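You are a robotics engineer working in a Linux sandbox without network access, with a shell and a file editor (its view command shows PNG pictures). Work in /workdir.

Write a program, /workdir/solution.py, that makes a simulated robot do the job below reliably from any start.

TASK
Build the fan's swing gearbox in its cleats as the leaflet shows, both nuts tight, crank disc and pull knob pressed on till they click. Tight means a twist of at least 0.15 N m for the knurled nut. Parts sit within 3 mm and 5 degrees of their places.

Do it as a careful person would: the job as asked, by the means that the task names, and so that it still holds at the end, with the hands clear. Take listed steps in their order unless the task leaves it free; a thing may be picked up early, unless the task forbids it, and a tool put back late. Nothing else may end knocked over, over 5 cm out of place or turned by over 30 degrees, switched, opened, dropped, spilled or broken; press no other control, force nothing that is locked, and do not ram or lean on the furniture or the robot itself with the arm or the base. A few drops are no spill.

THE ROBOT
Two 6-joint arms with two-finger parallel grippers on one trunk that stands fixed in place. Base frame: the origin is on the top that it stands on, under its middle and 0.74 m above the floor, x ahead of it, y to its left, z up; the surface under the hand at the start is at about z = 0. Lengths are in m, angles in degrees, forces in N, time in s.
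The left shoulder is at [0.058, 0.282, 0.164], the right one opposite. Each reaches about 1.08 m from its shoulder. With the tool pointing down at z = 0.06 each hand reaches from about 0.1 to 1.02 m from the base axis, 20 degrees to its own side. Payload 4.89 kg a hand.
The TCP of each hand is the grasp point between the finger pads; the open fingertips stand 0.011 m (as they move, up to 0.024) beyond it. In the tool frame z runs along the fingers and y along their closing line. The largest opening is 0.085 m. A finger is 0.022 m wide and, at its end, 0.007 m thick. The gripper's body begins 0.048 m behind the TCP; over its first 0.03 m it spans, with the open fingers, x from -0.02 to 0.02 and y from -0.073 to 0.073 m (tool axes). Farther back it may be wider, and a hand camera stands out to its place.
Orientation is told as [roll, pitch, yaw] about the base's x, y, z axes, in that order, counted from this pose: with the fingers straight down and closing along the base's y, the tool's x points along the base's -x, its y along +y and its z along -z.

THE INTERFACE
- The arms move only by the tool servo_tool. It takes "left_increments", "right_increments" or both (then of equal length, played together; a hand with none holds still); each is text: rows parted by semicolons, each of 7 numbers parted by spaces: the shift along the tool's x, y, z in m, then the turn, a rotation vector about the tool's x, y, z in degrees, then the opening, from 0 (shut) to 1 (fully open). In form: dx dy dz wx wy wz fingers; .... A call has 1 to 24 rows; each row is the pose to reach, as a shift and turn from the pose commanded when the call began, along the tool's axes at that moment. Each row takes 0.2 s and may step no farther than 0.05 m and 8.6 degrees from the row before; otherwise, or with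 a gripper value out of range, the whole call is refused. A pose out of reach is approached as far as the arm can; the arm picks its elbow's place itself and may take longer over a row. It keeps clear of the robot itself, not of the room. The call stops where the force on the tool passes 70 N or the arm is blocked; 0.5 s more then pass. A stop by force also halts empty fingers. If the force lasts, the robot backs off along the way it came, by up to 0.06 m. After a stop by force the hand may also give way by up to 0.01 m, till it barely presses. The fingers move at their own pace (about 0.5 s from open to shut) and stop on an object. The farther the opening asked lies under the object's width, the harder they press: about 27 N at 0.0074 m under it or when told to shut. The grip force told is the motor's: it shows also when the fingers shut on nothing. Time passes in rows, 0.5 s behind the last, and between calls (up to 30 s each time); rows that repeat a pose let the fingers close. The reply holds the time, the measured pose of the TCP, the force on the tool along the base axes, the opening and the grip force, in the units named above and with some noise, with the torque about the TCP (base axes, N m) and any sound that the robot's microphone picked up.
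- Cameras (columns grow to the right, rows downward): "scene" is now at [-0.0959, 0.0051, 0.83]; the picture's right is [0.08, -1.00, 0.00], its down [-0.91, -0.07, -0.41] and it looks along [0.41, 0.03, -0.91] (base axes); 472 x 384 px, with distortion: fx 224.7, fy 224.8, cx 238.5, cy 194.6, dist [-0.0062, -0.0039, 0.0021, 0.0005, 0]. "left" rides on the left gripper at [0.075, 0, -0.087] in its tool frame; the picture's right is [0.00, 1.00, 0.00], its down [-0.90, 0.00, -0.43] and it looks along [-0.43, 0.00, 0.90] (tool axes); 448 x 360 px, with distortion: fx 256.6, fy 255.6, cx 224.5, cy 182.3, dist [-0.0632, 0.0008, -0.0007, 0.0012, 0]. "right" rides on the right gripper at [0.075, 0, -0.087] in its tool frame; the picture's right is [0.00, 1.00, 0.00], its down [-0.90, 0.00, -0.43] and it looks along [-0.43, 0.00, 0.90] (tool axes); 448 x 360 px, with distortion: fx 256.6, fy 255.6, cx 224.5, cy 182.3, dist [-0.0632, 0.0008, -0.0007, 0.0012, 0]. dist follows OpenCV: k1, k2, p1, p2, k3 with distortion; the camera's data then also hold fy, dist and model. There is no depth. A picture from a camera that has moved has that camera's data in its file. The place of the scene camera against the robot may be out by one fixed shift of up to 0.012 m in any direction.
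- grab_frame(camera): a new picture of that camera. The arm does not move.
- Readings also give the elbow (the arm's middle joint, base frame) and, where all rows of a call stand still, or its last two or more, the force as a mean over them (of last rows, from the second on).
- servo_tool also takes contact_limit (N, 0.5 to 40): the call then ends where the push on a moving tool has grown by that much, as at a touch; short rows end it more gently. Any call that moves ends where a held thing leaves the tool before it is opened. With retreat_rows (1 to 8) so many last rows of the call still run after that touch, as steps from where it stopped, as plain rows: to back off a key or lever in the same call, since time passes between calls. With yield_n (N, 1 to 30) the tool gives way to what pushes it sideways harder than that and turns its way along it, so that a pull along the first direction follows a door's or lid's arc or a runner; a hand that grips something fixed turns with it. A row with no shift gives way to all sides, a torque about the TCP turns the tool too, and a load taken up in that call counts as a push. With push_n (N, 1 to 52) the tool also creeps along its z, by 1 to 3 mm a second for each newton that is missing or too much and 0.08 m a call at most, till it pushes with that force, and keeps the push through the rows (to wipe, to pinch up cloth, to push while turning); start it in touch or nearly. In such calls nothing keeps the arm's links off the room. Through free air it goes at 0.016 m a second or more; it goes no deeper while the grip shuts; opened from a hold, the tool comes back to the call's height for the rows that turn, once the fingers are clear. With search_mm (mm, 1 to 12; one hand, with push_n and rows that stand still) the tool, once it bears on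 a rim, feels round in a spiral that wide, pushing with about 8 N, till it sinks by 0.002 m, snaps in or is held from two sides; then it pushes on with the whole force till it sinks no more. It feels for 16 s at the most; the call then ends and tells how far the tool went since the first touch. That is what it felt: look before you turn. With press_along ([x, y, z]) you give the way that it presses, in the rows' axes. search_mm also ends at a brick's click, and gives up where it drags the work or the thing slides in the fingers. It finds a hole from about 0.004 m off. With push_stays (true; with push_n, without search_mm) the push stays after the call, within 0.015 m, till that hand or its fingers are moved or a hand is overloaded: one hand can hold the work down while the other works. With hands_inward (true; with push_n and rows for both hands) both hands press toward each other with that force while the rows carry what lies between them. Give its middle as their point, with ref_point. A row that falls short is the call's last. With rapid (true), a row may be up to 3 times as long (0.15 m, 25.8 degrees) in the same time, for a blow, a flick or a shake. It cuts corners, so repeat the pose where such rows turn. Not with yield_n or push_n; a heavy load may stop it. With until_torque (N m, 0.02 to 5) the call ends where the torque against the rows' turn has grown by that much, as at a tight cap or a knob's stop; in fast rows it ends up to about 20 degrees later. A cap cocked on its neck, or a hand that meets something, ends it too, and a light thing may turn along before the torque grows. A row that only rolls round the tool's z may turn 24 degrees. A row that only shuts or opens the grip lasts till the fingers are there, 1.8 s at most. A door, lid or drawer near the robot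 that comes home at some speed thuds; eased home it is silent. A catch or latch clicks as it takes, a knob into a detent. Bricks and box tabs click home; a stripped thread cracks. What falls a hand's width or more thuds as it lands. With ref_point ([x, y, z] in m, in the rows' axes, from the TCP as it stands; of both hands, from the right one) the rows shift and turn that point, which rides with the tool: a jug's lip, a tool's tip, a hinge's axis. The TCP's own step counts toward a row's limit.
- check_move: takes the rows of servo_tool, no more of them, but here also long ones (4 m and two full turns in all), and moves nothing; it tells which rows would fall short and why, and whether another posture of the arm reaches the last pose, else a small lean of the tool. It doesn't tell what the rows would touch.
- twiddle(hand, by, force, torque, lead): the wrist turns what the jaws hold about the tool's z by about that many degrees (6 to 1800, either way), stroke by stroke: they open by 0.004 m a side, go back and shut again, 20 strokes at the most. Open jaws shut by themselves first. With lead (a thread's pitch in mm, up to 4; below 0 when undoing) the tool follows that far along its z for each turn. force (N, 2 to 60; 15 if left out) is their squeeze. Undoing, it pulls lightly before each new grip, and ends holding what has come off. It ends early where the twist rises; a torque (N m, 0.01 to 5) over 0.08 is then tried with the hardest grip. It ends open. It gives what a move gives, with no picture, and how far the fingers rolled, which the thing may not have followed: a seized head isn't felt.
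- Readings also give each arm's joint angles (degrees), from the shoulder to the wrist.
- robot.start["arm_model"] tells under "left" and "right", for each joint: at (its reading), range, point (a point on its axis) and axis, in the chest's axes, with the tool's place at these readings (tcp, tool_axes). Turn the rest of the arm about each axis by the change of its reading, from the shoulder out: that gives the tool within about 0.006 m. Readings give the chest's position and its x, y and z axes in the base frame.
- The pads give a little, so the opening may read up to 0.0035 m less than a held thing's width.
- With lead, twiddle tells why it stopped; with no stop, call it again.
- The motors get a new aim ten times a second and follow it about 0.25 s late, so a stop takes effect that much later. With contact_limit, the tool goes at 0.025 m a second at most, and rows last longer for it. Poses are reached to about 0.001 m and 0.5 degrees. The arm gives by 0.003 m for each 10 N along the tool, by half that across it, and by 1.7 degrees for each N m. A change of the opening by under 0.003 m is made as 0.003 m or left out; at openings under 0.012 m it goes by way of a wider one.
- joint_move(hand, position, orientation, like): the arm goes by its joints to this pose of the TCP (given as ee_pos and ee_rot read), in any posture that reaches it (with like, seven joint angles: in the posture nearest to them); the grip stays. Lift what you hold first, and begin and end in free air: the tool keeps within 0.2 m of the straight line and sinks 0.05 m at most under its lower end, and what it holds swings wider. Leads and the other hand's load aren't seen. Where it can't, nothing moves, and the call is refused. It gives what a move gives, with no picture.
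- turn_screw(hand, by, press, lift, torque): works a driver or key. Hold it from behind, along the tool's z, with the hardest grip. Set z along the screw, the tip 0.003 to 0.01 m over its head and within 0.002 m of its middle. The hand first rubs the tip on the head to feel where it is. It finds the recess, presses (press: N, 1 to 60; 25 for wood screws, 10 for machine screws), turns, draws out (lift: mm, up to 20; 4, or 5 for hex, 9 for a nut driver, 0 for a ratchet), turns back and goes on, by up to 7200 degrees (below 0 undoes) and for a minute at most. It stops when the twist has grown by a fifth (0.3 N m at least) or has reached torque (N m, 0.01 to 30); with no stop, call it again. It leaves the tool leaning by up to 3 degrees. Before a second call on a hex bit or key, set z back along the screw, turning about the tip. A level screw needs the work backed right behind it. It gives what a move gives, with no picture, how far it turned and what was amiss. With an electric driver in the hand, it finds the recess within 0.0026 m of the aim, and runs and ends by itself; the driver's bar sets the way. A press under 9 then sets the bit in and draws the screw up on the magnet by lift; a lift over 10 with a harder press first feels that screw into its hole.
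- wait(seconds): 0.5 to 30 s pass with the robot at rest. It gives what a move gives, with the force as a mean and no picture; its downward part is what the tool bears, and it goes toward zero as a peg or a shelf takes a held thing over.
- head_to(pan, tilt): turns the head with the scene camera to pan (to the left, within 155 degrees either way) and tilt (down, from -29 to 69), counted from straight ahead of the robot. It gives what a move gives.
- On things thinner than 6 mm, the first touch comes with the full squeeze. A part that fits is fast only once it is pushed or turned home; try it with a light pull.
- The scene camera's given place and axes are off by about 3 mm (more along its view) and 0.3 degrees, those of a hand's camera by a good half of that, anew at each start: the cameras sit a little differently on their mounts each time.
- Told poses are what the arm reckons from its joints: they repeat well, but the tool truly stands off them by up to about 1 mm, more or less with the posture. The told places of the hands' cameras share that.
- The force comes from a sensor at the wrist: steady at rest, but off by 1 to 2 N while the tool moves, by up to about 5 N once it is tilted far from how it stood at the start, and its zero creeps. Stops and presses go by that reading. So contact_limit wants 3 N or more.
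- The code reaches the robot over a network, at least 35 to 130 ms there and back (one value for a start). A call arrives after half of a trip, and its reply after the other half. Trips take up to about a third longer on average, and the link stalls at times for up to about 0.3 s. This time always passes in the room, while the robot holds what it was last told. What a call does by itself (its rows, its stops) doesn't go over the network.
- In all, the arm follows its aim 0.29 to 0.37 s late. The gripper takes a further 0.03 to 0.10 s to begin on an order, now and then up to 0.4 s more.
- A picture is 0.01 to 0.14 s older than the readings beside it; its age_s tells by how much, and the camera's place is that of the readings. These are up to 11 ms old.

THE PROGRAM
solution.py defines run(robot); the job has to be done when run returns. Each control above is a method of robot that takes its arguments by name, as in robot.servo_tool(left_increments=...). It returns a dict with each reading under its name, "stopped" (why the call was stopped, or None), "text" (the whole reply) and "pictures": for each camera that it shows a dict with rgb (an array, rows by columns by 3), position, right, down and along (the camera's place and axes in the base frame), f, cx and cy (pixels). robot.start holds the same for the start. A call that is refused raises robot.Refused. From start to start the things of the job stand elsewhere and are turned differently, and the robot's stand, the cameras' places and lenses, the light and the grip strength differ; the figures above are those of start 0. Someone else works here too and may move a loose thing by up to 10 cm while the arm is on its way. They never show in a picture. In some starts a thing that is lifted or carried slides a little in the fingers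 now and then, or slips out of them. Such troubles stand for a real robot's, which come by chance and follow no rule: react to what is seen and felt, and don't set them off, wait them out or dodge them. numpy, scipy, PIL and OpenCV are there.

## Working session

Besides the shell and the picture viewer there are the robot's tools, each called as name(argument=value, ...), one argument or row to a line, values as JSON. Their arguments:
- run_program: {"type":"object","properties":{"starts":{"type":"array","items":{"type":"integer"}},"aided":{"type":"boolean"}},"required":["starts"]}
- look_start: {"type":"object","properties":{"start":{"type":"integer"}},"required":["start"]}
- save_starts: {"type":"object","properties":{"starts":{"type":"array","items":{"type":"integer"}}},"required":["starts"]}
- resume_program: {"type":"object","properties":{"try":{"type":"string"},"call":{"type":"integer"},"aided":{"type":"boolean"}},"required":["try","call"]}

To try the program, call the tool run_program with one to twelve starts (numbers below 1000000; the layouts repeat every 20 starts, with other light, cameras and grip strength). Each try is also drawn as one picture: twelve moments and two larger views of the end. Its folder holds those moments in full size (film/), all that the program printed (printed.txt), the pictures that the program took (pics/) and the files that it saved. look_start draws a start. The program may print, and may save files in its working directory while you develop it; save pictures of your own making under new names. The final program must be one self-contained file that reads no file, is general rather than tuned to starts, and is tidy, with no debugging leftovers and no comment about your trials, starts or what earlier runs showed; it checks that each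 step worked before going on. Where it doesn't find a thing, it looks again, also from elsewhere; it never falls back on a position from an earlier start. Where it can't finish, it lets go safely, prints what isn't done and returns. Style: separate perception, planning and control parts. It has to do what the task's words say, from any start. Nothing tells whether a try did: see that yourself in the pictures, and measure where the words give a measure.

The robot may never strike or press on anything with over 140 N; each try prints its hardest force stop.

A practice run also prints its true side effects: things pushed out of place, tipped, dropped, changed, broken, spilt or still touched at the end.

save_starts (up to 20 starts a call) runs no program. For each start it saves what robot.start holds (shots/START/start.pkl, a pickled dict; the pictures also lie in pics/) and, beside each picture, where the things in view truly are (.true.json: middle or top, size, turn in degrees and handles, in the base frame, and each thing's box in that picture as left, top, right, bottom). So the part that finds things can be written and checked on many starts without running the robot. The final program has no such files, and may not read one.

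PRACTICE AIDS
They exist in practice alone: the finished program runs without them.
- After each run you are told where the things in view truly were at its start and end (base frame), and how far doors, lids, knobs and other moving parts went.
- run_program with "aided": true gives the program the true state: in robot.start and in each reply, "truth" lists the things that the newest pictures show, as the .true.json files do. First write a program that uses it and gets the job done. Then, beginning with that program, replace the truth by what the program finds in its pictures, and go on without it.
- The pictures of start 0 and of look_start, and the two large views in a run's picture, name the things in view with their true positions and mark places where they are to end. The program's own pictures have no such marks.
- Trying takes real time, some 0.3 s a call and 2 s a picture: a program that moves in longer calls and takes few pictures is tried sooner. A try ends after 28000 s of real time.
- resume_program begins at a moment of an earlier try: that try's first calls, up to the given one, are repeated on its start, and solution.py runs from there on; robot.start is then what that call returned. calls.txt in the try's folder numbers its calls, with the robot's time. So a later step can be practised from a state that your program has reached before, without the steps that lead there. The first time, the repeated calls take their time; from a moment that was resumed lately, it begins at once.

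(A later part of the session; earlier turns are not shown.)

```bash
cd /workdir; cat dev/src/1_geometry.py dev/src/2_models.py
```

```text
"""Builds the fan's swing gearbox in its cleats.

The hand cameras find the case and the loose parts by matching models of their shapes. Each part is taken, measured
in the fingers, lowered onto its seat by touch and checked before the next one is fetched.

Lengths are in mm, angles in degrees and forces in N; only the calls to the robot use metres.
"""
import itertools
import re
from dataclasses import dataclass, replace
from functools import cached_property, lru_cache

import cv2
import numpy as np
from scipy.spatial.transform import Rotation


class Unfinished(Exception):
    """The job cannot go on; the message tells why."""


# ======================================================================================================================
# Geometry
# ======================================================================================================================

UP = np.array([0.0, 0.0, 1.0])
FINGERS_DOWN = np.diag([-1.0, 1.0, -1.0])


def turn(x=0.0, y=0.0, z=0.0):
    """The matrix of a rotation vector."""
    return Rotation.from_rotvec([x, y, z], degrees=True).as_matrix()


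def rotation_vector(matrix):
    return Rotation.from_matrix(matrix).as_rotvec(degrees=True)


def wrapped(angle, period=360.0):
    return (angle + period / 2) % period - period / 2


def heading(angle):
    return np.array([np.cos(np.radians(angle)), np.sin(np.radians(angle)), 0.0])


def bearing(vector):
    return np.degrees(np.arctan2(vector[1], vector[0]))


def unit(vectors):
    return vectors / np.maximum(np.linalg.norm(vectors, axis=-1, keepdims=True), 1e-9)


def lean_and_yaw(matrix):
    """Splits a rotation into a turn about z and, after it, a lean about a level axis."""
    axis = np.cross(UP, matrix[:, 2])
    lean = unit(axis + [1e-12, 0, 0]) * np.degrees(np.arctan2(np.linalg.norm(axis), matrix[2, 2]))
    return lean, bearing(turn(*lean).T @ matrix[:, 0])


@dataclass(frozen=True, eq=False)
class Pose:
    R: np.ndarray
    p: np.ndarray

    def __matmul__(self, other):
        return Pose(self.R @ other.R, self(other.p))

    def __call__(self, points):
        return np.asarray(points) @ self.R.T + self.p

    def inverse(self):
        return Pose(self.R.T, -self.R.T @ self.p)

    def shifted(self, offset):
        return Pose(self.R, self.p + offset)

    def at_height(self, z):
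        return Pose(self.R, np.array([*self.p[:2], z]))

    def off(self, other):
        """By what shift and what angle it differs from another pose."""
        return np.linalg.norm(self.p - other.p), np.linalg.norm(rotation_vector(self.R @ other.R.T))

    @property
    def yaw(self):
        return lean_and_yaw(self.R)[1]

    @property
    def tilt(self):
        return np.degrees(np.arccos(np.clip(self.R[2, 2], -1, 1)))

    @property
    def upright(self):
        return self.tilt < 15


def placed(x=0.0, y=0.0, z=0.0, yaw=0.0):
    return Pose(turn(z=yaw), np.array([x, y, z], float))


def turned_about(point, matrix):
    """The motion that turns things about a point."""
    return Pose(matrix, point - matrix @ point)


def tool_axes(yaw, lean=(0, 0, 0)):
    """The axes of a tool that points down, turned by yaw and then leant by a rotation vector."""
    return turn(*lean) @ turn(z=yaw) @ FINGERS_DOWN


def tool_yaw(pose):
    return lean_and_yaw(pose.R @ FINGERS_DOWN)[1]


def gap(a, b):
    """The level distance of two points."""
    return float(np.hypot(*(a[:2] - b[:2])))


def line_samples(a, b, spacing=1.5):
    """Points along a line, short of its ends, each with the line's direction."""
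    a, b = np.asarray(a, float), np.asarray(b, float)
    count = max(1, int(np.linalg.norm(b - a) / spacing))
    return np.hstack([a + np.outer((np.arange(count) + 1) / (count + 1), b - a), np.tile(unit(b - a), (count, 1))])


def circle_samples(centre, radius, spacing=1.5):
    angles = np.linspace(0, 2 * np.pi, max(12, int(2 * np.pi * radius / spacing)), endpoint=False)
    outward = np.column_stack([np.cos(angles), np.sin(angles), 0 * angles])
    return np.hstack([centre + radius * outward, np.cross(UP, outward)])


class Solid:
    """A convex outline drawn up from z0 to z1.

    `edges` names those that show in a picture: t(op), b(ottom), s(ides); `teeth` tells by how much they stray in and
    out. An edge sample is a point, a direction and that figure. A solid of no height is a mark on a face.
    """

    def __init__(self, outline, z0, z1, edges="tbs", radius=None, teeth=0.0):
        outline = np.asarray(outline, float)
        low, high = (np.column_stack([outline, np.full(len(outline), z)]) for z in (z0, z1))
        normals = np.vstack([unit(np.cross(np.roll(low, -1, 0) - low, UP)), UP, -UP])
        self.planes = np.column_stack([normals, np.sum(normals * np.vstack([low, high[0], low[0]]), axis=1)])
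        self.corners = np.vstack([low, high])
        self.filled, self.teeth = z1 > z0, teeth
        self.barrel = (low.mean(0), high.mean(0), radius) if radius and "s" in edges else None
        rims = [rim for rim, letter in ((high, "t"), (low, "b")) if letter in edges]
        if radius:
            samples = [circle_samples(rim.mean(0), radius) for rim in rims]
        else:
            samples = [line_samples(a, b) for rim in rims for a, b in zip(rim, np.roll(rim, -1, 0))]
            samples += [line_samples(a, b) for a, b in zip(low, high) if "s" in edges]
        self.edges = self.stack(samples)

    def stack(self, samples):
        return np.insert(np.vstack([np.empty((0, 6)), *samples]), 6, self.teeth, axis=1)

    def put(self, pose):
        """Moves the solid within its shape's frame."""
        normals = self.planes[:, :3] @ pose.R.T
        self.planes = np.column_stack([normals, self.planes[:, 3] + normals @ pose.p])
        self.corners = pose(self.corners)
        self.edges = np.hstack([pose(self.edges[:, :3]), self.edges[:, 3:6] @ pose.R.T, self.edges[:, 6:]])
        if self.barrel:
            self.barrel = (pose(self.barrel[0]), pose(self.barrel[1]), self.barrel[2])
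        return self

    def silhouette(self, eye):
        """Edge samples along the two lines where a round side turns away from the eye."""
        low, high, radius = self.barrel
        axis = unit(high - low)
        toward = eye - low - axis * (axis @ (eye - low))
        cos = min(1.0, radius / max(np.linalg.norm(toward), 1e-9))
        along, across = unit(toward) * cos, np.cross(axis, unit(toward)) * np.sqrt(1 - cos ** 2)
        return self.stack([line_samples(low + radius * out, high + radius * out)
                           for out in (along + across, along - across)])


def box(xs, ys, zs, edges="tbs"):
    (x0, x1), (y0, y1) = sorted(xs), sorted(ys)
    return Solid([(x0, y0), (x1, y0), (x1, y1), (x0, y1)], *sorted(zs), edges)


def cylinder(radius, zs, edges="tbs", at=(0, 0), teeth=0.0):
    return Solid(circle_samples([*at, 0], radius, radius * np.pi / 8.1)[:, :2], *zs, edges, radius, teeth)


def hole(radius, z, at=(0, 0)):
    return cylinder(radius, (z, z), "t", at)


class Shape:
    """A union of convex solids."""

    def __init__(self, *solids):
        self.solids = [solid for solid in solids if solid.filled]
        self.edges = np.vstack([solid.edges for solid in solids])
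        self.planes = np.vstack([solid.planes for solid in self.solids])
        self.firsts = np.cumsum([0] + [len(solid.planes) for solid in self.solids[:-1]])
        self.corners = np.vstack([solid.corners for solid in self.solids])
        self.centre = (self.corners.min(0) + self.corners.max(0)) / 2
        self.radius = np.linalg.norm(self.corners - self.centre, axis=1).max()
        self.bulk = np.ptp(self.corners, axis=0).prod()

    def distance(self, points):
        """About how far each point lies outside the shape; below zero inside it."""
        beyond = points @ self.planes[:, :3].T - self.planes[:, 3]
        return np.maximum.reduceat(beyond, self.firsts, axis=1).min(axis=1)

    def hides(self, eye, points, grown=-0.15):
        """Which points the shape hides from the eye."""
        beyond = points @ self.planes[:, :3].T - self.planes[:, 3] - grown
        rate = (eye - points) @ self.planes[:, :3].T
        crossing = -beyond / np.where(np.abs(rate) < 1e-9, 1e-9, rate)
        enter = np.maximum.reduceat(np.where(rate <= -1e-9, crossing, 0.0), self.firsts, axis=1)
        leave = np.minimum.reduceat(np.where(rate > -1e-9, crossing, 1.0), self.firsts, axis=1)
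        return (leave > enter).any(axis=1)

    def outline(self, eye):
        """The edge samples that the eye sees."""
        samples = np.vstack([self.edges] + [solid.silhouette(eye) for solid in self.solids if solid.barrel])
        return samples[~self.hides(eye, samples[:, :3])]

    def layer(self, nearest, farthest, count):
        """Evenly strewn points that lie between two distances outside the shape."""
        low, high = self.corners.min(0) - max(farthest, 0), self.corners.max(0) + max(farthest, 0)
        points = low + (high - low) * (np.outer(np.arange(1, 20000), [0.81917251, 0.67104361, 0.54970048]) % 1)
        distance = self.distance(points)
        return points[(distance >= nearest) & (distance <= farthest)][:count]

    def resting(self, matrix):
        """The pose in which it lies on the plane z = 0, so turned, with its middle over the origin."""
        return Pose(matrix, -np.array([*(matrix @ self.centre)[:2], (self.corners @ matrix[2]).min()]))

    @cached_property
    def core(self):
        return self.layer(-np.inf, -1.2, 50)

    @cached_property
    def shell(self):
        return self.layer(2.5, 5.0, 200)

    @cached_property
    def facets(self):
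        """Points strewn evenly over the surface, and the way that it faces at each."""
        points = self.layer(0.1, 0.1 + self.radius / 15, 160)
        normals = unit(np.column_stack([self.distance(points + d) - self.distance(points - d) for d in np.eye(3) / 50]))
        return points - normals * self.distance(points)[:, None], normals

    @cached_property
    def skin(self):
        return np.vstack([self.corners, self.edges[:, :3], self.layer(-0.5, 0.0, int(12 * self.radius))])


@dataclass(eq=False)
class Body:
    shape: Shape
    pose: Pose

    @property
    def centre(self):
        return self.pose(self.shape.centre)

    @property
    def top(self):
        return self.pose(self.shape.corners)[:, 2].max()

    @property
    def bottom(self):
        return self.pose(self.shape.corners)[:, 2].min()

    @property
    def core(self):
        return self.pose(self.shape.core)

    def distance(self, points):
        return self.shape.distance(self.pose.inverse()(points))

    def contains(self, points):
        inside = np.linalg.norm(points - self.centre, axis=-1) < self.shape.radius
        inside[inside] = self.distance(points[inside]) < 0
        return inside

    def overlaps(self, others):
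        return any(other.contains(self.core).mean() > 0.15 for other in others if other is not self)

    def surroundings(self):
        """Points close beside the body, neither over nor under it."""
        points = self.pose(self.shape.shell)
        below = np.column_stack([points[:, :2], np.full(len(points), self.bottom - 5)])
        return points[~self.hides(self.centre + 1e5 * UP, below, 2.0) & (points[:, 2] > self.bottom)][:60]

    def hides(self, eye, points, grown=-0.15):
        rays = unit(points - eye)
        near = np.linalg.norm(np.cross(rays, self.centre - eye), axis=1) < self.shape.radius + max(grown, 0)
        if near.any():
            local = self.pose.inverse()
            near[near] = self.shape.hides(local(eye), local(points[near]), grown)
        return near


# ======================================================================================================================
# Models of the kit, the workplace and the robot
#
# The case's frame lies under its middle on the board, x from the worm's end to the crank's. A part's frame lies under
# its middle, with the axes that it has when it is fitted.
# ======================================================================================================================

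BOTH = (-1, 1)
WORM_X, SPINDLE_X, GEAR_X, STUD_X, SADDLE_Y, PIN_X = -31.5, -10.0, 18.0, 55.0, 19.0, 7.5
BOARD_X, BOARD_Y = (-300.0, 300.0), (-75.0, 245.0)
LEAFLET_SLOPE = 0.6  # It stands behind the board and leans back by at least this much for each mm of height.
WALL_X = -635.0      # Beyond the worm's end of the board.

CLEATS = Shape(*[box((-48.1, 48.1), (s * 29.6, s * 41.6), (0, 8.6), "ts") for s in BOTH],
               *[box((s * 64.8, s * 76.7), (-21.75, 21.75), (0, 8.6), "ts") for s in BOTH])
CASE = Shape(
    Solid([(64, -24), (64, 24), (59, 29), (-59, 29), (-64, 24), (-64, -24), (-59, -29), (59, -29)], 0, 3.8, "t"),
    *[box((-47.1, 47.1), (s * 26.5, s * 29), (3.8, 11.8), "t") for s in BOTH],
    *[box((s * 44.6, s * 47.1), (-26.5, 26.5), (3.8, 11.8), "t") for s in BOTH],
    *[cylinder(6.5, (3.8, 39), at=(s * STUD_X, 0)) for s in BOTH],
    *[cylinder(2.5, (39, 51), "s", (s * STUD_X, 0)) for s in BOTH],
    *[box((WORM_X - 10.9, WORM_X + 10.9), (s * 14.6, s * 23.4), (3.8, 17), "bs") for s in BOTH],
    *[box((WORM_X + t * 3.4, WORM_X + t * 10.9), (s * 14.6, s * 23.4), (17, 23), "t") for s in BOTH for t in BOTH],
    *[cylinder(1.5, (23, 29.5), "s", (WORM_X + t * PIN_X, s * SADDLE_Y)) for s in BOTH for t in BOTH],
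    cylinder(5.5, (3.8, 5), "t", (SPINDLE_X, 0)), cylinder(2, (5, 13), "s", (SPINDLE_X, 0)),
    cylinder(7.3, (3.8, 6), "t", (GEAR_X, 0)), cylinder(2.5, (6, 22), "s", (GEAR_X, 0)))
CRADLE = Shape(*[box((t * 3.9, t * 13.9), (s * 18, s * 26), (0, 16.2), "ts") for s in BOTH for t in BOTH],
               *[box((-4, 4), (s * 18, s * 26), (0, 12.3), "") for s in BOTH])

WORM_AXIS = Pose(turn(x=-90), np.array([0, 0, 6.4]))
WORM = Shape(cylinder(2.8, (-36, 36)).put(WORM_AXIS), cylinder(6.4, (-13, 13), "s", teeth=0.5).put(WORM_AXIS))
BLOCK = Shape(box((-11.6, 11.6), (-5.1, 5.1), (0, 11), "tb"),
              *[hole(1.75, z, (s * PIN_X, 0)) for s in BOTH for z in (0, 11)])
GEAR = Shape(cylinder(22.7, (0, 6), "t", teeth=0.7), cylinder(7, (6, 32.6)), cylinder(3.9, (32.6, 44)))
SPINDLE = Shape(cylinder(6.6, (0, 11), "ts", teeth=0.8), cylinder(3, (11, 50.5), "s"), cylinder(2.4, (50.5, 51), "t"))
WHEEL = Shape(cylinder(14.3, (0, 9.3), "ts", teeth=0.6), cylinder(8, (9.3, 15)), hole(3.05, 15))
RING = Shape(cylinder(10, (2, 8)), cylinder(8, (0, 2), ""), hole(3.05, 8))
COVER = Shape(
    Solid([(64.1, -9.1), (64.1, 9.1), (47.1, 29.1), (-47.1, 29.1), (-64.1, 9.1), (-64.1, -9.1), (-47.1, -29.1),
           (47.1, -29.1)], 27, 29.8, "t"),
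    box((-47, 47), (-29, 29), (0, 27), "bs"),
    *[hole(radius, 29.8, (x, 0)) for x, radius in ((-STUD_X, 2.8), (STUD_X, 2.8), (SPINDLE_X, 3.3), (GEAR_X, 4.35))],
    Solid([(WORM_X, -22.7), (WORM_X + 5.2, -11.8), (WORM_X - 5.2, -11.8)], 29.8, 29.8, "t"))
NUT = Shape(cylinder(11, (4.3, 13), teeth=0.3), cylinder(6, (0, 4.3), ""), hole(2.5, 13))
DISC = Shape(cylinder(15, (10, 13.6)), cylinder(7.2, (0, 10), "bs"), cylinder(2.6, (13.6, 21.2), "ts", (10.6, 0)))
KNOB = Shape(cylinder(9.45, (22, 29.8)), cylinder(6.3, (0, 22), "bs"))


# Colours against the board's blue, in logarithms: red over green, yellow over blue, and the range of brightness.
# Polished metal may also glare white.
BLUE = (80, 105, 135)
GLARE = (0.16, 0.26, 0.6, 2.0)
WOOD = ((0.30, 0.57, -0.7, 0.9),)
STEEL = ((0.14, 0.22, -0.8, 2.0),)
BRONZE = ((0.41, 0.75, -0.9, 1.0), GLARE)
BRASS = ((0.32, 0.85, -0.6, 1.3), (0.22, 0.55, 0.5, 2.0), GLARE)
CREAM = ((0.19, 0.37, -0.2, 2.0),)
WHITE = ((0.18, 0.31, -0.1, 2.0),)
ORANGE = ((0.61, 1.38, -0.7, 0.7),)
RED = ((1.14, 0.83, -0.9, 0.5),)
BLACK = ((0.16, 0.26, -2.0, -0.2), (0.17, 0.22, -0.2, 0.4))
PALE = (STEEL, CREAM, WHITE)  # These hardly stand out from the case and its cover.


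@dataclass(frozen=True)
class Grip:
    width: float            # between the pads
    height: float           # of the point between the pads, over the part's foot
    across: float = None    # the direction in which the fingers must close, if it matters
    at: tuple = (0, 0)      # x and y of that point, on a part that is longer than a pad
    depth: float = 4.0      # of the fingertips beyond that point, where there is room

    @property
    def pads(self):
        return np.array([*self.at, self.height])

    def fits(self, opening):
        return abs(opening - self.width) < 2.8


@dataclass(frozen=True, eq=False)
class Part:
    """A kind of part: how it looks, how it is held and how it goes on."""
    name: str
    shape: Shape
    colour: tuple
    grips: tuple            # it is fitted by the first; the others serve to move it about
    lead: float = 0.0       # over its seat where it first meets what guides it
    push: float = 11.0      # that it takes without sliding in the fingers
    proud: float = 0.0      # over its seat where it rests before it is fastened
    fastening: str = ""     # "thread" or "snap"
    period: float = 0.0     # the turn that leaves it the same; none for a round part
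    lookalike: float = 0.0  # the turn that leaves its outline much the same
    topples: tuple = ()     # the turns about x and y by which it can come to lie otherwise than upright
    twins: tuple = ()       # those that leave it the same

    @property
    def grip(self):
        return self.grips[0]

    def most_upright(self, pose):
        """Of the poses that come to the same as the given one, that which leans least."""
        return min([pose] + [pose @ turned_about(self.shape.centre, turn(*twin)) for twin in self.twins],
                   key=lambda twin: twin.tilt)


WORM_SHAFT = Part("worm shaft", WORM, STEEL, (Grip(72, 6.4, 90, depth=4.9), Grip(12.8, 6.4, 0),
                                              *[Grip(5.6, 6.4, 0, (0, y), 2.1) for y in (-32, -24, 24, 32)]),
                  6, period=180, lookalike=180, twins=tuple((0, roll) for roll in range(3, 360, 3)))
BEARING_BLOCK = Part("bearing block", BLOCK, BRONZE, (Grip(22.7, 7, 0), Grip(10, 7, 90), Grip(22.7, 9, 0),
                                                      *[Grip(10, 8.5, 90, (x, 0)) for x in (0, -9, 9)]),
                     6.5, period=180, lookalike=180, topples=((90, 0), (0, 90)), twins=((180, 0),))
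CRANK_GEAR = Part("large crank gear", GEAR, CREAM, (Grip(14, 22), Grip(14, 28), Grip(7.8, 39)), 16,
                  topples=((0, 116.5),))
PINION_SPINDLE = Part("pinion spindle", SPINDLE, STEEL, (Grip(6, 38), Grip(6, 24), Grip(6, 47), Grip(13, 4)), 8,
                      push=8, topples=((0, 95.5),))
WORM_WHEEL = Part("worm wheel", WHEEL, ORANGE, (Grip(16, 13, depth=2.5), Grip(29, 6)), 41, topples=((0, 90),))
CLUTCH_RING = Part("clutch ring", RING, RED, (Grip(19.8, 5.8),), 26, topples=((0, 90),), twins=((180, 0),))
GEARBOX_COVER = Part("cover", COVER, CREAM, (Grip(58, 18, 90), Grip(58, 25, 90)), 27, period=360, lookalike=180,
                     topples=((90, 0),))
KNURLED_NUT = Part("knurled nut", NUT, BRASS, (Grip(22.7, 8), Grip(22.7, 10.5)), 9, proud=5, fastening="thread",
                   topples=((0, 38.5), (0, 90), (0, 180)))
CRANK_DISC = Part("crank disc", DISC, BLACK, (Grip(29.4, 11),), 9, proud=1.3, fastening="snap", period=360,
                  lookalike=15, topples=((0, -50.5), (0, -161.7)))
PULL_KNOB = Part("pull knob", KNOB, WHITE, (Grip(18.9, 24), Grip(18.9, 27), Grip(12.6, 10)), 10, proud=1.3,
                 fastening="snap", topples=((0, 81.5), (0, 180)))
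WORM_CRADLE = Part("cradle", CRADLE, WOOD, (), period=180, lookalike=180)


@dataclass(frozen=True, eq=False)
class Step:
    part: Part
    seat: Pose


LEAFLET = [
    Step(WORM_SHAFT, placed(WORM_X, 0, 13.6)),
    Step(BEARING_BLOCK, placed(WORM_X, SADDLE_Y, 23)),
    Step(BEARING_BLOCK, placed(WORM_X, -SADDLE_Y, 23)),
    Step(CRANK_GEAR, placed(GEAR_X, 0, 6)),
    Step(PINION_SPINDLE, placed(SPINDLE_X, 0, 5)),
    Step(WORM_WHEEL, placed(SPINDLE_X, 0, 15)),
    Step(CLUTCH_RING, placed(SPINDLE_X, 0, 30)),
    Step(GEARBOX_COVER, placed(0, 0, 12)),
    Step(KNURLED_NUT, placed(STUD_X, 0, 42)),
    Step(KNURLED_NUT, placed(-STUD_X, 0, 42)),
    Step(CRANK_DISC, placed(GEAR_X, 0, 42)),
    Step(PULL_KNOB, placed(SPINDLE_X, 0, 46)),
]
FULLY_OPEN = 85.0
WRIST = cylinder(160, (-302, -182)).corners  # In the tool frame: the room that its links take in any posture.
ELBOW_RADIUS = 70.0


def fingertip(opening):
    """How far the fingertips stand beyond the TCP; they come forward as they close."""
    return np.sqrt(57.15 ** 2 - (opening / 2 - 5.5) ** 2) - 33.0


def gripper(opening):
    """The gripper in its tool frame, a little larger than it is: fingers, links and body."""
    tip, inner = fingertip(opening), opening / 2
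    fingers = [box((-11, 11), (s * inner, s * (inner + thick)), (tip - length, tip - back), "")
               for s in BOTH for thick, back, length in ((7.5, 0, 38), (14, 4, 38))]
    links = [box((-18, 18), (s * inner, s * (inner + 30)), (tip - 60, tip - 34), "") for s in BOTH]
    links += [box((-20, 20), (s * max(inner - 18, min(inner, 6)), s * 73), (-60, tip - 46), "") for s in BOTH]
    return Shape(*fingers, *links, box((-24, 24), (-73, 73), (-78, -48), ""))


@lru_cache(maxsize=None)
def hand(opening):
    """The gripper with its camera and the wrist behind it."""
    return Shape(*gripper(opening).solids, box((20, 100), (-30, 30), (-115, -68), ""), cylinder(48, (-220, -78), ""))


class Linkage:
    """The lengths of an arm's links, which tell where its elbow goes."""

    def __init__(self, model, chest):
        points, axes = 1000 * np.array(model["point"]), np.array(model["axis"])
        self.shoulder = points[0] + chest
        self.offset = (points[5] - points[0]) @ unit(np.cross(UP, points[4] - points[3]))
        self.upper, self.fore = (np.linalg.norm(np.cross(points[b] - points[a], axes[1])) for a, b in ((1, 3), (3, 4)))
        self.wrist = abs((points[6] - points[5]) @ axes[5])
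        self.hand = abs((1000 * np.array(model["tcp"]) - points[5]) @ axes[6])

    def elbow(self, tool):
        centre = tool([0, 0, -self.hand]) - self.shoulder
        out = heading(bearing(centre) - np.degrees(np.arcsin(np.clip(self.offset / np.hypot(*centre[:2]), -1, 1))))
        end = centre - self.wrist * unit(np.cross(tool.R[:, 2], np.cross(UP, out)))
        span = np.hypot(end @ out, end[2])
        bend = np.arccos(np.clip((self.upper ** 2 + span ** 2 - self.fore ** 2) / (2 * self.upper * span), -1, 1))
        rise = np.arctan2(end[2], end @ out) + bend
        return self.shoulder + self.upper * (np.cos(rise) * out + np.sin(rise) * UP)
```

```bash
cd /workdir; cat dev/src/3_perception.py
```

```text
# ======================================================================================================================
# Perception
# ======================================================================================================================

EDGE_NOISE = 0.6  # pixels


class Camera:
    """A hand camera: its lens, and its mount on the tool, as told and as calibrated."""

    def __init__(self, picture, tool):
        self.focal = np.array([picture["f"], picture.get("fy", picture["f"])])
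        self.centre = np.array([picture["cx"], picture["cy"]])
        self.distortion = np.array(picture.get("dist", np.zeros(5)), float)
        self.told = self.mount = tool.inverse() @ Pose(self.axes(picture), np.array(picture["position"]) * 1000)

    @staticmethod
    def axes(picture):
        told = np.column_stack([picture[axis] for axis in ("right", "down", "along")])
        return Rotation.from_matrix(told).as_matrix()

    def pixels(self, points):
        """Where points of the camera's frame show; those far out of sight come to lie off the picture."""
        x, y = (np.clip(points[..., k] / np.maximum(points[..., 2], 1e-3), -1.3, 1.3) for k in (0, 1))
        k1, k2, p1, p2, k3 = self.distortion
        r2 = x * x + y * y
        radial = 1 + r2 * (k1 + r2 * (k2 + r2 * k3))
        bent = [x * radial + 2 * p1 * x * y + p2 * (r2 + 2 * x * x),
                y * radial + p1 * (r2 + 2 * y * y) + 2 * p2 * x * y]
        return np.stack(bent, axis=-1) * self.focal + self.centre


def sample(image, pixels, interpolation=cv2.INTER_LINEAR):
    """The image's values at a two-way table of pixels; zero off the picture."""
    if not pixels.size:
        return np.zeros(pixels.shape[:2] + image.shape[2:], np.float32)
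    return np.concatenate([cv2.remap(image, pixels[first:first + 30000].astype(np.float32), None, interpolation)
                           for first in range(0, len(pixels), 30000)])


class View:
    """One picture of a hand camera, with its colours told against the blue that it shows at the board's spots."""

    def __init__(self, picture, camera, tcp, opening, board):
        self.camera = camera
        self.tool = Pose(camera.axes(picture) @ camera.told.R.T, tcp)
        self.size = picture["rgb"].shape[:2]
        self.clear = 1 - self.covered(Body(gripper(opening), self.tool))
        self.clear[[0, 1, -2, -1]] = self.clear[:, [0, 1, -2, -1]] = 0

        rgb = np.asarray(picture["rgb"], np.float32)
        self.shades = 6.5 * np.log(cv2.GaussianBlur(rgb, (0, 0), 0.5) + 20)
        logs = np.log(cv2.GaussianBlur(rgb, (0, 0), 0.8) + 8)
        pixels = self.pixels(board)[None]
        tones = sample(logs, pixels)[sample(self.clear, pixels) > 0.99]
        tones = tones[tones[:, 2] > tones[:, 0] + 0.15]
        red, green, blue = np.moveaxis(logs - (np.median(tones, axis=0) if len(tones) > 20 else np.log(BLUE)), -1, 0)
        self.colours = np.dstack([(red + green + blue) / 3, red - green, (red + green) / 2 - blue]).astype(np.float32)
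        self.not_board = np.clip(self.colours[..., 1:] @ np.float32([4.2, 7.1]) - 1.15, 0, 1)
        self._likeness = {}

    @property
    def pose(self):
        return self.tool @ self.camera.mount

    def pixels(self, points):
        return self.camera.pixels(self.pose.inverse()(points))

    def covered(self, *bodies, margin=0):
        """For each pixel, 1 if it shows one of the bodies or lies within so many pixels of that, else 0."""
        mask = np.zeros(self.size, np.uint8)
        for body in bodies:
            for solid in body.shape.solids:
                corners = np.round(self.pixels(body.pose(solid.corners))).astype(np.int32)
                cv2.fillConvexPoly(mask, cv2.convexHull(corners), 1)
        return cv2.dilate(mask, np.ones((2 * margin + 1,) * 2, np.uint8)).astype(np.float32)

    @cached_property
    def streaks(self):
        """For each pixel, how much the brightness about it strays from that of a wider patch."""
        bright = self.colours[..., 0].copy()
        return cv2.GaussianBlur(np.abs(bright - cv2.medianBlur(cv2.medianBlur(bright, 5), 5)), (0, 0), 1.2)

    def likeness(self, colour):
        """For each pixel, from 0 to 1, how much it looks like a colour. Its later tones count less."""
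        if colour not in self._likeness:
            bright, red, yellow = np.moveaxis(self.colours, -1, 0)
            tones = [np.exp(-0.5 * (((red - r) / (0.04 + 0.13 * r)) ** 2 + ((yellow - y) / (0.06 + 0.15 * y)) ** 2
                                    + ((bright - np.clip(bright, dark, light)) / 0.15) ** 2)) * (0.6 if k else 1)
                     for k, (r, y, dark, light) in enumerate(colour)]
            alike = np.max(tones, axis=0) * self.not_board
            if colour is STEEL:  # It mirrors the board, so that little but its streaks sets it off.
                alike = np.maximum(alike, np.clip(self.streaks * 25 - 0.3, 0, 0.8) * (yellow < 0.35))
            self._likeness[colour] = (alike * self.clear).astype(np.float32)
        return self._likeness[colour]


def evidence(views, colour, bodies):
    """For each view's pixels, how much they speak for a thing of that colour, beyond what is usual on the bodies.

    Steel has the case's colour, so it is told by its streaks alone.
    """
    alike = [np.minimum(view.streaks * 10, 1) if colour is STEEL else view.likeness(colour) for view in views]
    usual = [np.full(view.size, 0.25, np.float32) for view in views]
    for body in bodies:
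        masks = [view.covered(body, margin=1) * view.clear > 0 for view in views]
        level = np.median(np.concatenate([[0], *(image[mask] for image, mask in zip(alike, masks))]))
        for image, mask in zip(usual, masks):
            image[mask] = np.maximum(image[mask], level + 0.1)
    return [np.clip(image - level, -0.3, 0.4) * view.clear for view, image, level in zip(views, alike, usual)]


def colour_share(views, colour, points):
    """For each row of points, how well they show the colour in the views that see them."""
    pixels = [view.pixels(points) for view in views]
    seen = sum(sample(view.clear, at) for view, at in zip(views, pixels))
    alike = sum(sample(view.likeness(colour), at) for view, at in zip(views, pixels))
    return (alike / np.maximum(seen, min(len(views), 1.5))).mean(axis=1)


def bare_share(views, points):
    """For each row of points, the share that lies in free air: some view sees the board through them."""
    bare = [sample((1 - view.not_board) * view.clear, view.pixels(points)) for view in views]
    return np.max(bare, axis=0).mean(axis=1)


def silhouette_share(views, colour, body, others):
    """How well the body's silhouette agrees with what is not bare board around it.

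    Before the other bodies nothing can be told; there it agrees middlingly.
    """
    both, either = 2.0, 3.0
    for view in views:
        free, drawn = view.clear * (1 - view.covered(*others, margin=2)), view.covered(body)
        window, shown = free * view.covered(body, margin=10), np.maximum(view.not_board, view.likeness(colour))
        untold = np.sum(drawn * (1 - free)) / 2
        both += np.sum(window * np.minimum(drawn, shown)) + untold * 2 / 3
        either += np.sum(window * np.maximum(drawn, shown)) + untold
    return both / either


def in_sight(views, body):
    """Whether the views show about all of a body."""
    corners = body.pose(body.shape.corners)[None]
    return np.max([sample(view.clear, view.pixels(corners)) for view in views], axis=0).mean() > 0.9


def unlike_share(views, colour, points):
    """For each row of points, the share that some view shows in another colour."""
    unlike = [sample(view.clear - view.likeness(colour), view.pixels(points)) for view in views]
    return np.max(unlike, axis=0).mean(axis=1)


def distinct(shape, poses, others, count):
    """The first few of the poses that differ from each other and are in no other body's place."""
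    chosen = []
    for pose in poses:
        if len(chosen) == count:
            break
        if all(gap(pose(shape.centre), other(shape.centre)) > 8 for other in chosen) \
                and not Body(shape, pose).overlaps(others):
            chosen.append(pose)
    return chosen


def search(views, shape, colour, spots, rests, others=()):
    """The likeliest poses of a shape on the board: filled with its colour and set off by the board all round.

    Each of the rests, which are poses at the origin, is tried at each of the spots.
    """
    def merit(places, inside, around):
        return colour_share(views, colour, places[:, None] + inside) + bare_share(views, places[:, None] + around)

    for body in others:
        spots = spots[body.distance(spots + 3 * UP) > 0]
    found = []
    for rest in rests:
        inside, around = rest(shape.core), Body(shape, rest).surroundings()
        best = spots[colour_share(views, colour, spots[:, None] + inside[:5]) > 0.15]
        if len(best):
            best = best[np.argsort(-merit(best, inside[:12], around[:12]))[:200]]
            found += [(score, rest.shifted(spot)) for score, spot in zip(merit(best, inside, around), best)]
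    found.sort(key=lambda entry: -entry[0])
    return distinct(shape, (pose for score, pose in found if score > 0.9), others, 3)


def search_perched(views, images, shape, others, level, sway, count=48, variations=24):
    """Poses of a shape on or against the other bodies, the likeliest first. `sway` tells about which axes it turns.

    The evidence in each view's image is summed over the shape's silhouette. The best of many guesses at random are
    improved side by side, by ever smaller variations.
    """
    def merit(axes, middles):
        points, core = (middles[:, None] + (points - shape.centre) @ axes.transpose(0, 2, 1)
                        for points in (shape.facets[0], shape.core[:10]))
        normals, total = shape.facets[1] @ axes.transpose(0, 2, 1), 0.0
        inside = np.any([body.contains(core) for body in others] + [core[..., 2] < level], axis=0).mean(axis=1)
        for view, image in zip(views, images):
            rays = view.pose.p - points
            areas = np.maximum(np.sum(normals * rays, axis=2), 0) / np.sum(rays * rays, axis=2) ** 1.5
            values = sample(image + 0.1 * view.clear, view.pixels(points)) - 0.1 - inside[:, None] / 2
            total += np.sum(values * areas, axis=1)
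        return total

    chance = np.random.default_rng(0)
    places = np.vstack([body.pose(body.shape.layer(1, shape.radius, int(body.shape.radius ** 2))) for body in others])
    places = places[places[:, 2] > level + 3]
    near = places[:, None] + (shape.core[:8] - shape.centre) / 4
    weights = [sample(image + 0.3 * view.clear, view.pixels(near)) for view, image in zip(views, images)]
    weights = np.exp(20 * np.mean(weights, axis=(0, 2)))
    axes = Rotation.from_rotvec(Rotation.random(4000, chance).as_rotvec() * sway).as_matrix()
    middles = chance.choice(places, 4000, p=weights / weights.sum())
    best = np.argsort(-merit(axes, middles))[:count]
    for scale in np.geomspace(1, 0.1, 16):
        changes = chance.normal(0, scale, (count * variations, 6))
        changes[::variations] = 0
        axes = Rotation.from_rotvec(changes[:, :3] * 0.4 * sway).as_matrix() @ np.repeat(axes[best], variations, axis=0)
        middles = np.repeat(middles[best], variations, axis=0) + changes[:, 3:] * (2 + shape.radius / 10)
        merits = merit(axes, middles)
        best = merits.reshape(count, variations).argmax(axis=1) + variations * np.arange(count)
    poses = [Pose(axes[k], middles[k] - axes[k] @ shape.centre) for k in best[np.argsort(-merits[best])]]
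    return [pose for pose in poses if not Body(shape, pose).overlaps(others)]


def seen_edges(view, body, others):
    """The body's edge samples that a view sees: points, pixels, the way across the edge, worth and vagueness."""
    eye = view.pose.p
    outline = body.shape.outline(body.pose.inverse()(eye))
    points = body.pose(outline[:, :3])
    pixels = view.pixels(points)
    along = view.pixels(points + outline[:, 3:6] @ body.pose.R.T) - pixels
    vague = np.hypot(EDGE_NOISE, outline[:, 6] * view.camera.focal[0] / np.linalg.norm(points - eye, axis=1))
    seen = sample(view.clear, pixels[None])[0] > 0.99
    for other in others:
        if other is not body and seen.any():
            seen[seen] = ~other.hides(eye, points[seen])
    worth = np.minimum(np.linalg.norm(along[seen], axis=1), 1.0)
    return points[seen], pixels[seen], unit(along[seen])[:, ::-1] * [-1, 1], worth, vague[seen]


def slope(view, pixels, way):
    """How much the picture changes between the two sides of each pixel."""
    return np.linalg.norm(sample(view.shades, pixels + way) - sample(view.shades, pixels - way), axis=2)


def nearest_edges(view, pixels, across, reach):
    """Looks across from each pixel for the picture's edge: how far off it lies, and how clear it is."""
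    steps = np.arange(-reach - 0.75, reach + 0.76, 0.25)
    lines = pixels[:, None] + steps[:, None] * across[:, None]
    along = across[:, None, ::-1] * [1, -1]
    profile = np.mean([sample(view.shades, lines + side * along, cv2.INTER_CUBIC) for side in (-0.8, 0, 0.8)], axis=0)
    change, steps = np.linalg.norm(profile[:, 4:] - profile[:, :-4], axis=2), steps[3:-3]
    before, at, after = change[:, :-2], change[:, 1:-1], change[:, 2:]
    merit = ((at >= before) & (at > after)) * np.sqrt(at) * np.exp(-0.5 * (steps / (0.6 * reach)) ** 2)
    row, peak = np.arange(len(pixels)), merit.argmax(axis=1)
    before, at, after = before[row, peak], at[row, peak], after[row, peak]
    offset = steps[peak] + 0.125 * np.clip((before - after) / np.minimum(before - 2 * at + after, -1e-6), -1, 1)
    return offset, np.clip((at - 0.25) / 0.6, 0, 1) * (merit.max(axis=1) > 0)


def edge_support(views, body, others=()):
    """The share of the body's visible edges that the pictures bear out."""
    borne = total = 0.0
    for view in views:
        _, pixels, across, worth, vague = seen_edges(view, body, others)
        offset, clear = nearest_edges(view, pixels, across, 2.0)
        borne += np.sum(worth * clear * np.exp(-0.5 * (offset / vague) ** 2))
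        total += worth.sum()
    return borne / max(total, 20)


def slide(views, body, shifts, others=()):
    """Shifts the body by that one of the shifts which lays most of its edges on the pictures' edges."""
    merit = np.zeros(len(shifts))
    for view in views:
        points, _, across, worth, vague = seen_edges(view, body, others)
        if len(points):
            pixels = view.pixels(shifts[:, None] + points)
            edge = slope(view, pixels, across * 0.7) - slope(view, pixels, across[:, ::-1] * [0.7, -0.7])
            merit += (np.tanh(np.maximum(edge, 0) / 1.5) * sample(view.clear, pixels)) @ (worth / vague)
    body.pose = body.pose.shifted(shifts[merit.argmax()])
    return body


def fit(views, bodies, spread, others=(), reaches=(3, 2, 1.5, 1.5), frame=None, mount_spread=np.zeros(6)):
< truncated lines 286-329 >
...6)]):
        cleats = Body(CLEATS, pose)
        fit(views, [cleats], (9, 9, 5, 0, 0, 5), reaches=(5, 4, 3, 2, 1.5))
        found.append((edge_support(views, cleats), cleats.pose))
    support, pose = max(found, key=lambda entry: entry[0], default=(0, None))
    return pose if support > 0.35 else None


def calibrate(views, rough, board_height=None):
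    """Calibrates a hand camera on the empty case in its cleats, and gives their pose."""
    start = rough if board_height is None else rough.at_height(board_height)
    spread, mount_spread = (9, 9, 9 if board_height is None else 0, 0, 0, 5), (2, 2, 3, 0.3, 0.3, 0.3)
    cleats = Body(CLEATS, start)
    fit(views, [cleats], spread, reaches=(8, 6, 4, 3), mount_spread=mount_spread)
    case = max((Body(CASE, cleats.pose @ placed(yaw=yaw)) for yaw in (0, 180)),
               key=lambda body: edge_support(views, body, [cleats]))
    fit(views, [case, cleats], spread, mount_spread=mount_spread)
    if edge_support(views, case, [cleats]) < 0.4:
        raise Unfinished("the case does not show clearly")
    return case.pose


class Seeker:
    """Seeks a part on the bench. One that was dropped may have toppled, or be perched on another thing."""

    def __init__(self, views, part, bench, dropped=False):
        self.views, self.part, self.shape, self.dropped = views, part, part.shape, dropped
        self.others, self.level, self.bench = bench.bodies(), bench.level, bench

    def support(self, body):
        return edge_support(self.views, body, self.others)

    def match(self, body):
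        """How well the pictures bear a body out. Edges alone may not tell which side of a dropped part is up."""
        silhouette = silhouette_share(self.views, self.part.colour, body, self.others) if self.dropped else 0.0
        return self.support(body) + 1.5 * silhouette

    def rests(self):
        """For each side that the part may lie on, its poses at the origin."""
        step = 15 if self.shape.radius < 25 else 7.5
        sides = [((0, 0), self.part.lookalike)]
        sides += [((x, y), 360 * (y < 180)) for x, y in self.part.topples if self.dropped]
        return [[self.shape.resting(turn(z=yaw) @ turn(*side)) for yaw in np.arange(0, max(period, 1), step)]
                for side, period in sides]

    def right_way_round(self, body, spread):
        """Settles between the turns that leave the part's outline much the same."""
        if self.part.period > self.part.lookalike:
            yaws = np.arange(0, 360, self.part.lookalike)
            body = max((Body(self.shape, body.pose @ placed(yaw=yaw)) for yaw in yaws), key=self.support)
            fit(self.views, [body], spread, self.others)
        return body

    def lying(self, rough):
        """The body that the pictures bear out best near a rough pose, at its height and on the same side."""
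        turns = bool(self.part.period) or not rough.upright
        spread, shifts = (3, 3, 0.1, 0, 0, 10 * turns), grid(placed(), (-6, 6), (-6, 6), 1)
        yaws = np.arange(-2, 3) * min(8, 150 / self.shape.radius) if turns else [0]
        bodies = [Body(self.shape, turned_about(rough(self.shape.centre), turn(z=yaw)) @ rough)
                  for yaw in (yaws if rough.upright else np.arange(0, 360, 15))]
        for body in bodies:
            fit(self.views, [slide(self.views, body, shifts, self.others)], spread, self.others)
        return self.right_way_round(max(bodies, key=self.match), spread if rough.upright else (3, 3, 0.1, 3, 3, 10))

    def perched(self, guesses):
        """The body that the pictures bear out best on or against another thing, any way up.

        A fit may stick short of the truth, so the best ones are shaken and fitted anew.
        """
        shape, spread, chance = self.shape, (3, 3, 3, 10, 10, 10), np.random.default_rng(0)

        def fitted(pose):
            body = Body(shape, self.part.most_upright(pose))
            for reaches in ((6, 5, 4, 3), (3, 2, 1.5, 1.5)):
                fit(self.views, [body], spread, self.others, reaches, placed(*body.centre))
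            return self.rate(body, True)[0] - (not self.can_perch(body)) / 2, body

        images = evidence(self.views, self.part.colour, [] if shape is COVER else self.others)  # It may hide them.
        tumbled, standing = (search_perched(self.views, images, shape, self.others, self.level, sway)
                             for sway in (np.ones(3), UP))
        poses = dict.fromkeys([*guesses, *tumbled[:12], *distinct(shape, tumbled, [], 5), *standing[:4]])
        found = [fitted(pose) for pose in poses]
        for rank, hard in [(0, 1), (1, 2), (2, 2), (0, 2)] * 9 if len(found) > 2 else []:
            body = sorted(found, key=lambda entry: -entry[0])[rank][1]
            shaken = turned_about(body.centre, turn(*chance.normal(0, hard * 180 / shape.radius, 3))) @ body.pose
            found.append(fitted(shaken.shifted(chance.normal(0, 2, 3))))
        return [self.right_way_round(max(found, key=lambda entry: entry[0])[1], spread)] if found else []

    def can_perch(self, body):
        """Whether the body touches another without being in it or in the board, and is not mostly hidden."""
        skin = body.pose(self.shape.facets[0])
        seen, unhidden = (sum(len(seen_edges(view, body, others)[0]) for view in self.views)
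                          for others in (self.others, []))
        return body.bottom > self.level - 1.5 and not body.overlaps(self.others) and seen > 0.55 * unhidden \
            and min(other.distance(skin).min() for other in self.others) < 3.5

    def rate(self, body, perched):
        """How well the pictures bear a body out, and whether that will do. In doubt it stands on the board."""
        colour, around = self.part.colour, body.surroundings()[None]
        edges, filled = self.support(body), colour_share(self.views, colour, body.core[None])[0]
        apart = (unlike_share(self.views, colour, around) if perched else bare_share(self.views, around))[0]
        if not in_sight(self.views, body) or body.overlaps(self.others):
            return 0.0, False
        old = self.bench.shown_before(body) if perched else 0.0
        sure = edges > (max(0.45, old + 0.22) if perched else 0.38) and filled > 0.3 and apart > 0.4
        return self.match(body) + 0.3 * (filled + apart) - max(old, 0.15) * perched, sure

    def find(self, spots, guesses=(), perches=False, hint=False):
        """The part's body near one of the guessed poses, at one of the spots or, if asked, perched; or None.

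        As a hint of where to look more closely, the least unlikely body will do.
        """
        poses = [pose for pose in guesses if not perches or Body(self.shape, pose).bottom < self.level + 0.5]
        for rests in self.rests():
            poses += search(self.views, self.shape, self.part.colour, spots, rests, self.others)
        found = [(body, *self.rate(body, False)) for body in map(self.lying, poses)]
        found += [(body, *self.rate(body, True)) for body in (self.perched(guesses) if perches else [])
                  if self.can_perch(body)]
        found = [(sure, merit, body) for body, merit, sure in found if sure or (hint and merit)]
        return max(found, key=lambda entry: entry[:2])[2] if found else None


def has_gone(views, part, body):
    """Whether the pictures show the bare board where the part was."""
    return bare_share(views, body.core[None])[0] > 0.5 and colour_share(views, part.colour, body.core[None])[0] < 0.25


class Load:
    """A part in the fingers, as a picture shows it before it is lifted. Its poses are in the tool's frame.

    One camera cannot tell a slide along the fingers from one across them. What looks like a slide toward the tips is
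    taken as such, since the part's weight draws it there; the opposite is taken as a slide mainly across.
    """
    SLIDES = np.vstack([np.outer(np.arange(7, 0, -0.2), (-1, 0, -0.4)), np.outer(np.arange(0, 14, 0.25), (0, 0, 1))])

    def __init__(self, view, step, grip, pose):
        self.step, self.shape, self.grip, self.slid = step, step.part.shape, grip, np.zeros(3)
        body = Body(self.shape, view.tool @ pose)
        fit([view], [body], (0.25, 0.1, 0, 0.7, 0.25, 0.2), frame=view.tool @ placed(*pose(grip.pads)))
        self.gripped = view.tool.inverse() @ body.pose
        face = np.vstack([self.shape.layer(-0.4, 0.4, 1500), self.shape.edges[:, :3]])
        self.face = self.gripped(face[~self.shape.hides(body.pose.inverse()(view.pose.p), face, -0.5)])
        self.pattern, self.shown = self.contrasts(view, self.slid[None])

    @property
    def pose(self):
        return self.gripped.shifted(self.slid)

    def contrasts(self, view, slides):
        """For each slide in the fingers: the picture's contrast at the part's face, and where that is in sight."""
        points = view.tool(self.face + slides[:, None])
        pixels = view.pixels(points)
        way = 0.8 * unit(view.pixels(points + view.tool.R[:, 2]) - pixels)
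        return np.tanh(slope(view, pixels, way) / 2), sample(view.clear, pixels) > 0.99

    def follow(self, view):
        """Measures how far the part has slid since, by the look that it had then. False if it is not recognised."""
        pattern, shown = self.contrasts(view, self.SLIDES)
        shown = shown & self.shown
        count = np.maximum(shown.sum(axis=1, keepdims=True), 1)
        then, now = (unit(shown * (values - np.sum(values * shown, axis=1, keepdims=True) / count))
                     for values in (self.pattern, pattern))
        match = np.sum(then * now, axis=1)
        best = np.argmax(match - 0.08 * (np.linalg.norm(self.SLIDES - self.slid, axis=1) > 2.5))
        if match[best] > 0.2:
            self.slid = self.SLIDES[best]
        return match[best] > 0.2


class Bench:
    """What is known to stand on the board, in the base frame as the working arm reckons it."""

    def __init__(self, pose):
        self.cleats, self.case, self.cradle = Body(CLEATS, pose), Body(CASE, pose), None
        self.loose, self.fitted = {}, {}
        self.dropped = {}   # for each step whose part has fallen, about where that was
        self.missed = []    # the tool poses at which a part could not be gripped
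        self.before = None  # the last pictures of the case with nothing astray on it, and its pose in them

    def bodies(self, without=None):
        known = [self.cleats, self.case, self.cradle, *self.loose.values(), *self.fitted.values()]
        return [body for body in known if body is not None and body is not without]

    @property
    def level(self):
        return self.cleats.pose.p[2]

    @property
    def top(self):
        """The height of the tallest thing, with an allowance for a dropped part that may lie on it."""
        return max(body.top for body in self.bodies()) + 25 * any(step not in self.fitted for step in self.dropped)

    def spots(self, spacing, margin=0.0):
        return grid(self.cleats.pose, *(np.add(span, (margin, -margin)) for span in (BOARD_X, BOARD_Y)), spacing)

    def seat(self, step):
        return self.case.pose @ step.seat

    def has_room(self, tool, elbow):
        """Whether the hand and its wrist keep off the leaflet, and the elbow off the wall."""
        local = self.cleats.pose.inverse()
        _, y, z = (local @ tool)(np.vstack([hand(FULLY_OPEN).corners, WRIST])).T
        return np.all(y < BOARD_Y[1] + LEAFLET_SLOPE * z) and local(elbow)[0] > WALL_X + ELBOW_RADIUS

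    def shift_to(self, pose):
        """Moves all that is known along with the cleats."""
        motion = pose @ self.cleats.pose.inverse()
        for body in self.bodies():
            body.pose = motion @ body.pose

    def is_lost(self, step):
        return step in self.dropped and step not in self.loose and step not in self.fitted

    def shown_before(self, body):
        """How well a body would have fitted the pictures from before a drop; if well, it is a feature of the case."""
        views, case = self.before
        return edge_support(views, Body(body.shape, case @ self.case.pose.inverse() @ body.pose), self.bodies())

    def is_near_seat(self, step):
        return step in self.loose and gap(self.loose[step].pose.p, self.seat(step).p) < 10

    def confirm(self, views, step):
        """Measures a loose part anew about where it was last seen. It is forgotten if it is not there."""
        known = self.loose.pop(step)
        spots = grid(placed(*known.centre[:2], self.level), (-24, 24), (-24, 24), 2)
        body = Seeker(views, step.part, self, step in self.dropped).find(spots, [known.pose], step in self.dropped)
        if body:
            self.loose[step] = body
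        return body

    def discover(self, views, lost=None):
        """Forgets the parts that have left their places, and searches the pictures for all that is missing.

        The bulkiest come first, since a small part's model may fit into a larger part of like colour. The part of the
        step that is `lost` is sought on top of the other things too, and a hint of it is kept.
        """
        self.loose = {step: body for step, body in self.loose.items() if not has_gone(views, step.part, body)}
        spots = self.spots(3)
        self.cradle = self.cradle or Seeker(views, WORM_CRADLE, self).find(spots)
        missing = [step for step in LEAFLET if step not in self.loose and step not in self.fitted]
        for step in sorted(missing, key=lambda step: -step.part.shape.bulk):
            guesses = [self.cradle.pose.shifted(8.8 * UP)] if step.part is WORM_SHAFT and self.cradle else []
            body = Seeker(views, step.part, self, step in self.dropped).find(spots, guesses, step is lost, step is lost)
            if body:
                self.loose[step] = body

    def follow_case(self, views):
        """Measures the case anew, since it has some play in its cleats."""
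        cover = [body for body in self.fitted.values() if body.shape is COVER]
        fit(views, [self.case, *cover], (0.7, 0.7, 0, 0, 0, 0.7), self.bodies(), reaches=(2, 1.5, 1.5))
        for step, body in self.fitted.items():
            body.pose = self.seat(step)

    def on_seat(self, views, step):
        """The body of the step's part on or over its seat, or None if it does not show there."""
        part, seat, others = step.part, self.seat(step), self.bodies()
        bodies = [Body(part.shape, seat) for _ in range(2)]
        slide(views, bodies[1], np.outer(np.arange(0, part.lead + 2, 0.5), UP), others)
        for body in bodies:
            fit(views, [body], (0.7, 0.7, 2, 1, 1, 5 if part.period else 0), others)
            body.pose = body.pose.at_height(max(body.pose.p[2], seat.p[2]))
        edges = [edge_support(views, body, others) for body in bodies]
        body = bodies[int(edges[1] > edges[0] + 0.03)]
        coloured = colour_share(views, part.colour, body.core[None])[0] > 0.25
        return body if coloured and max(edges) > (0.5 if part.colour in PALE else 0.33) else None
```

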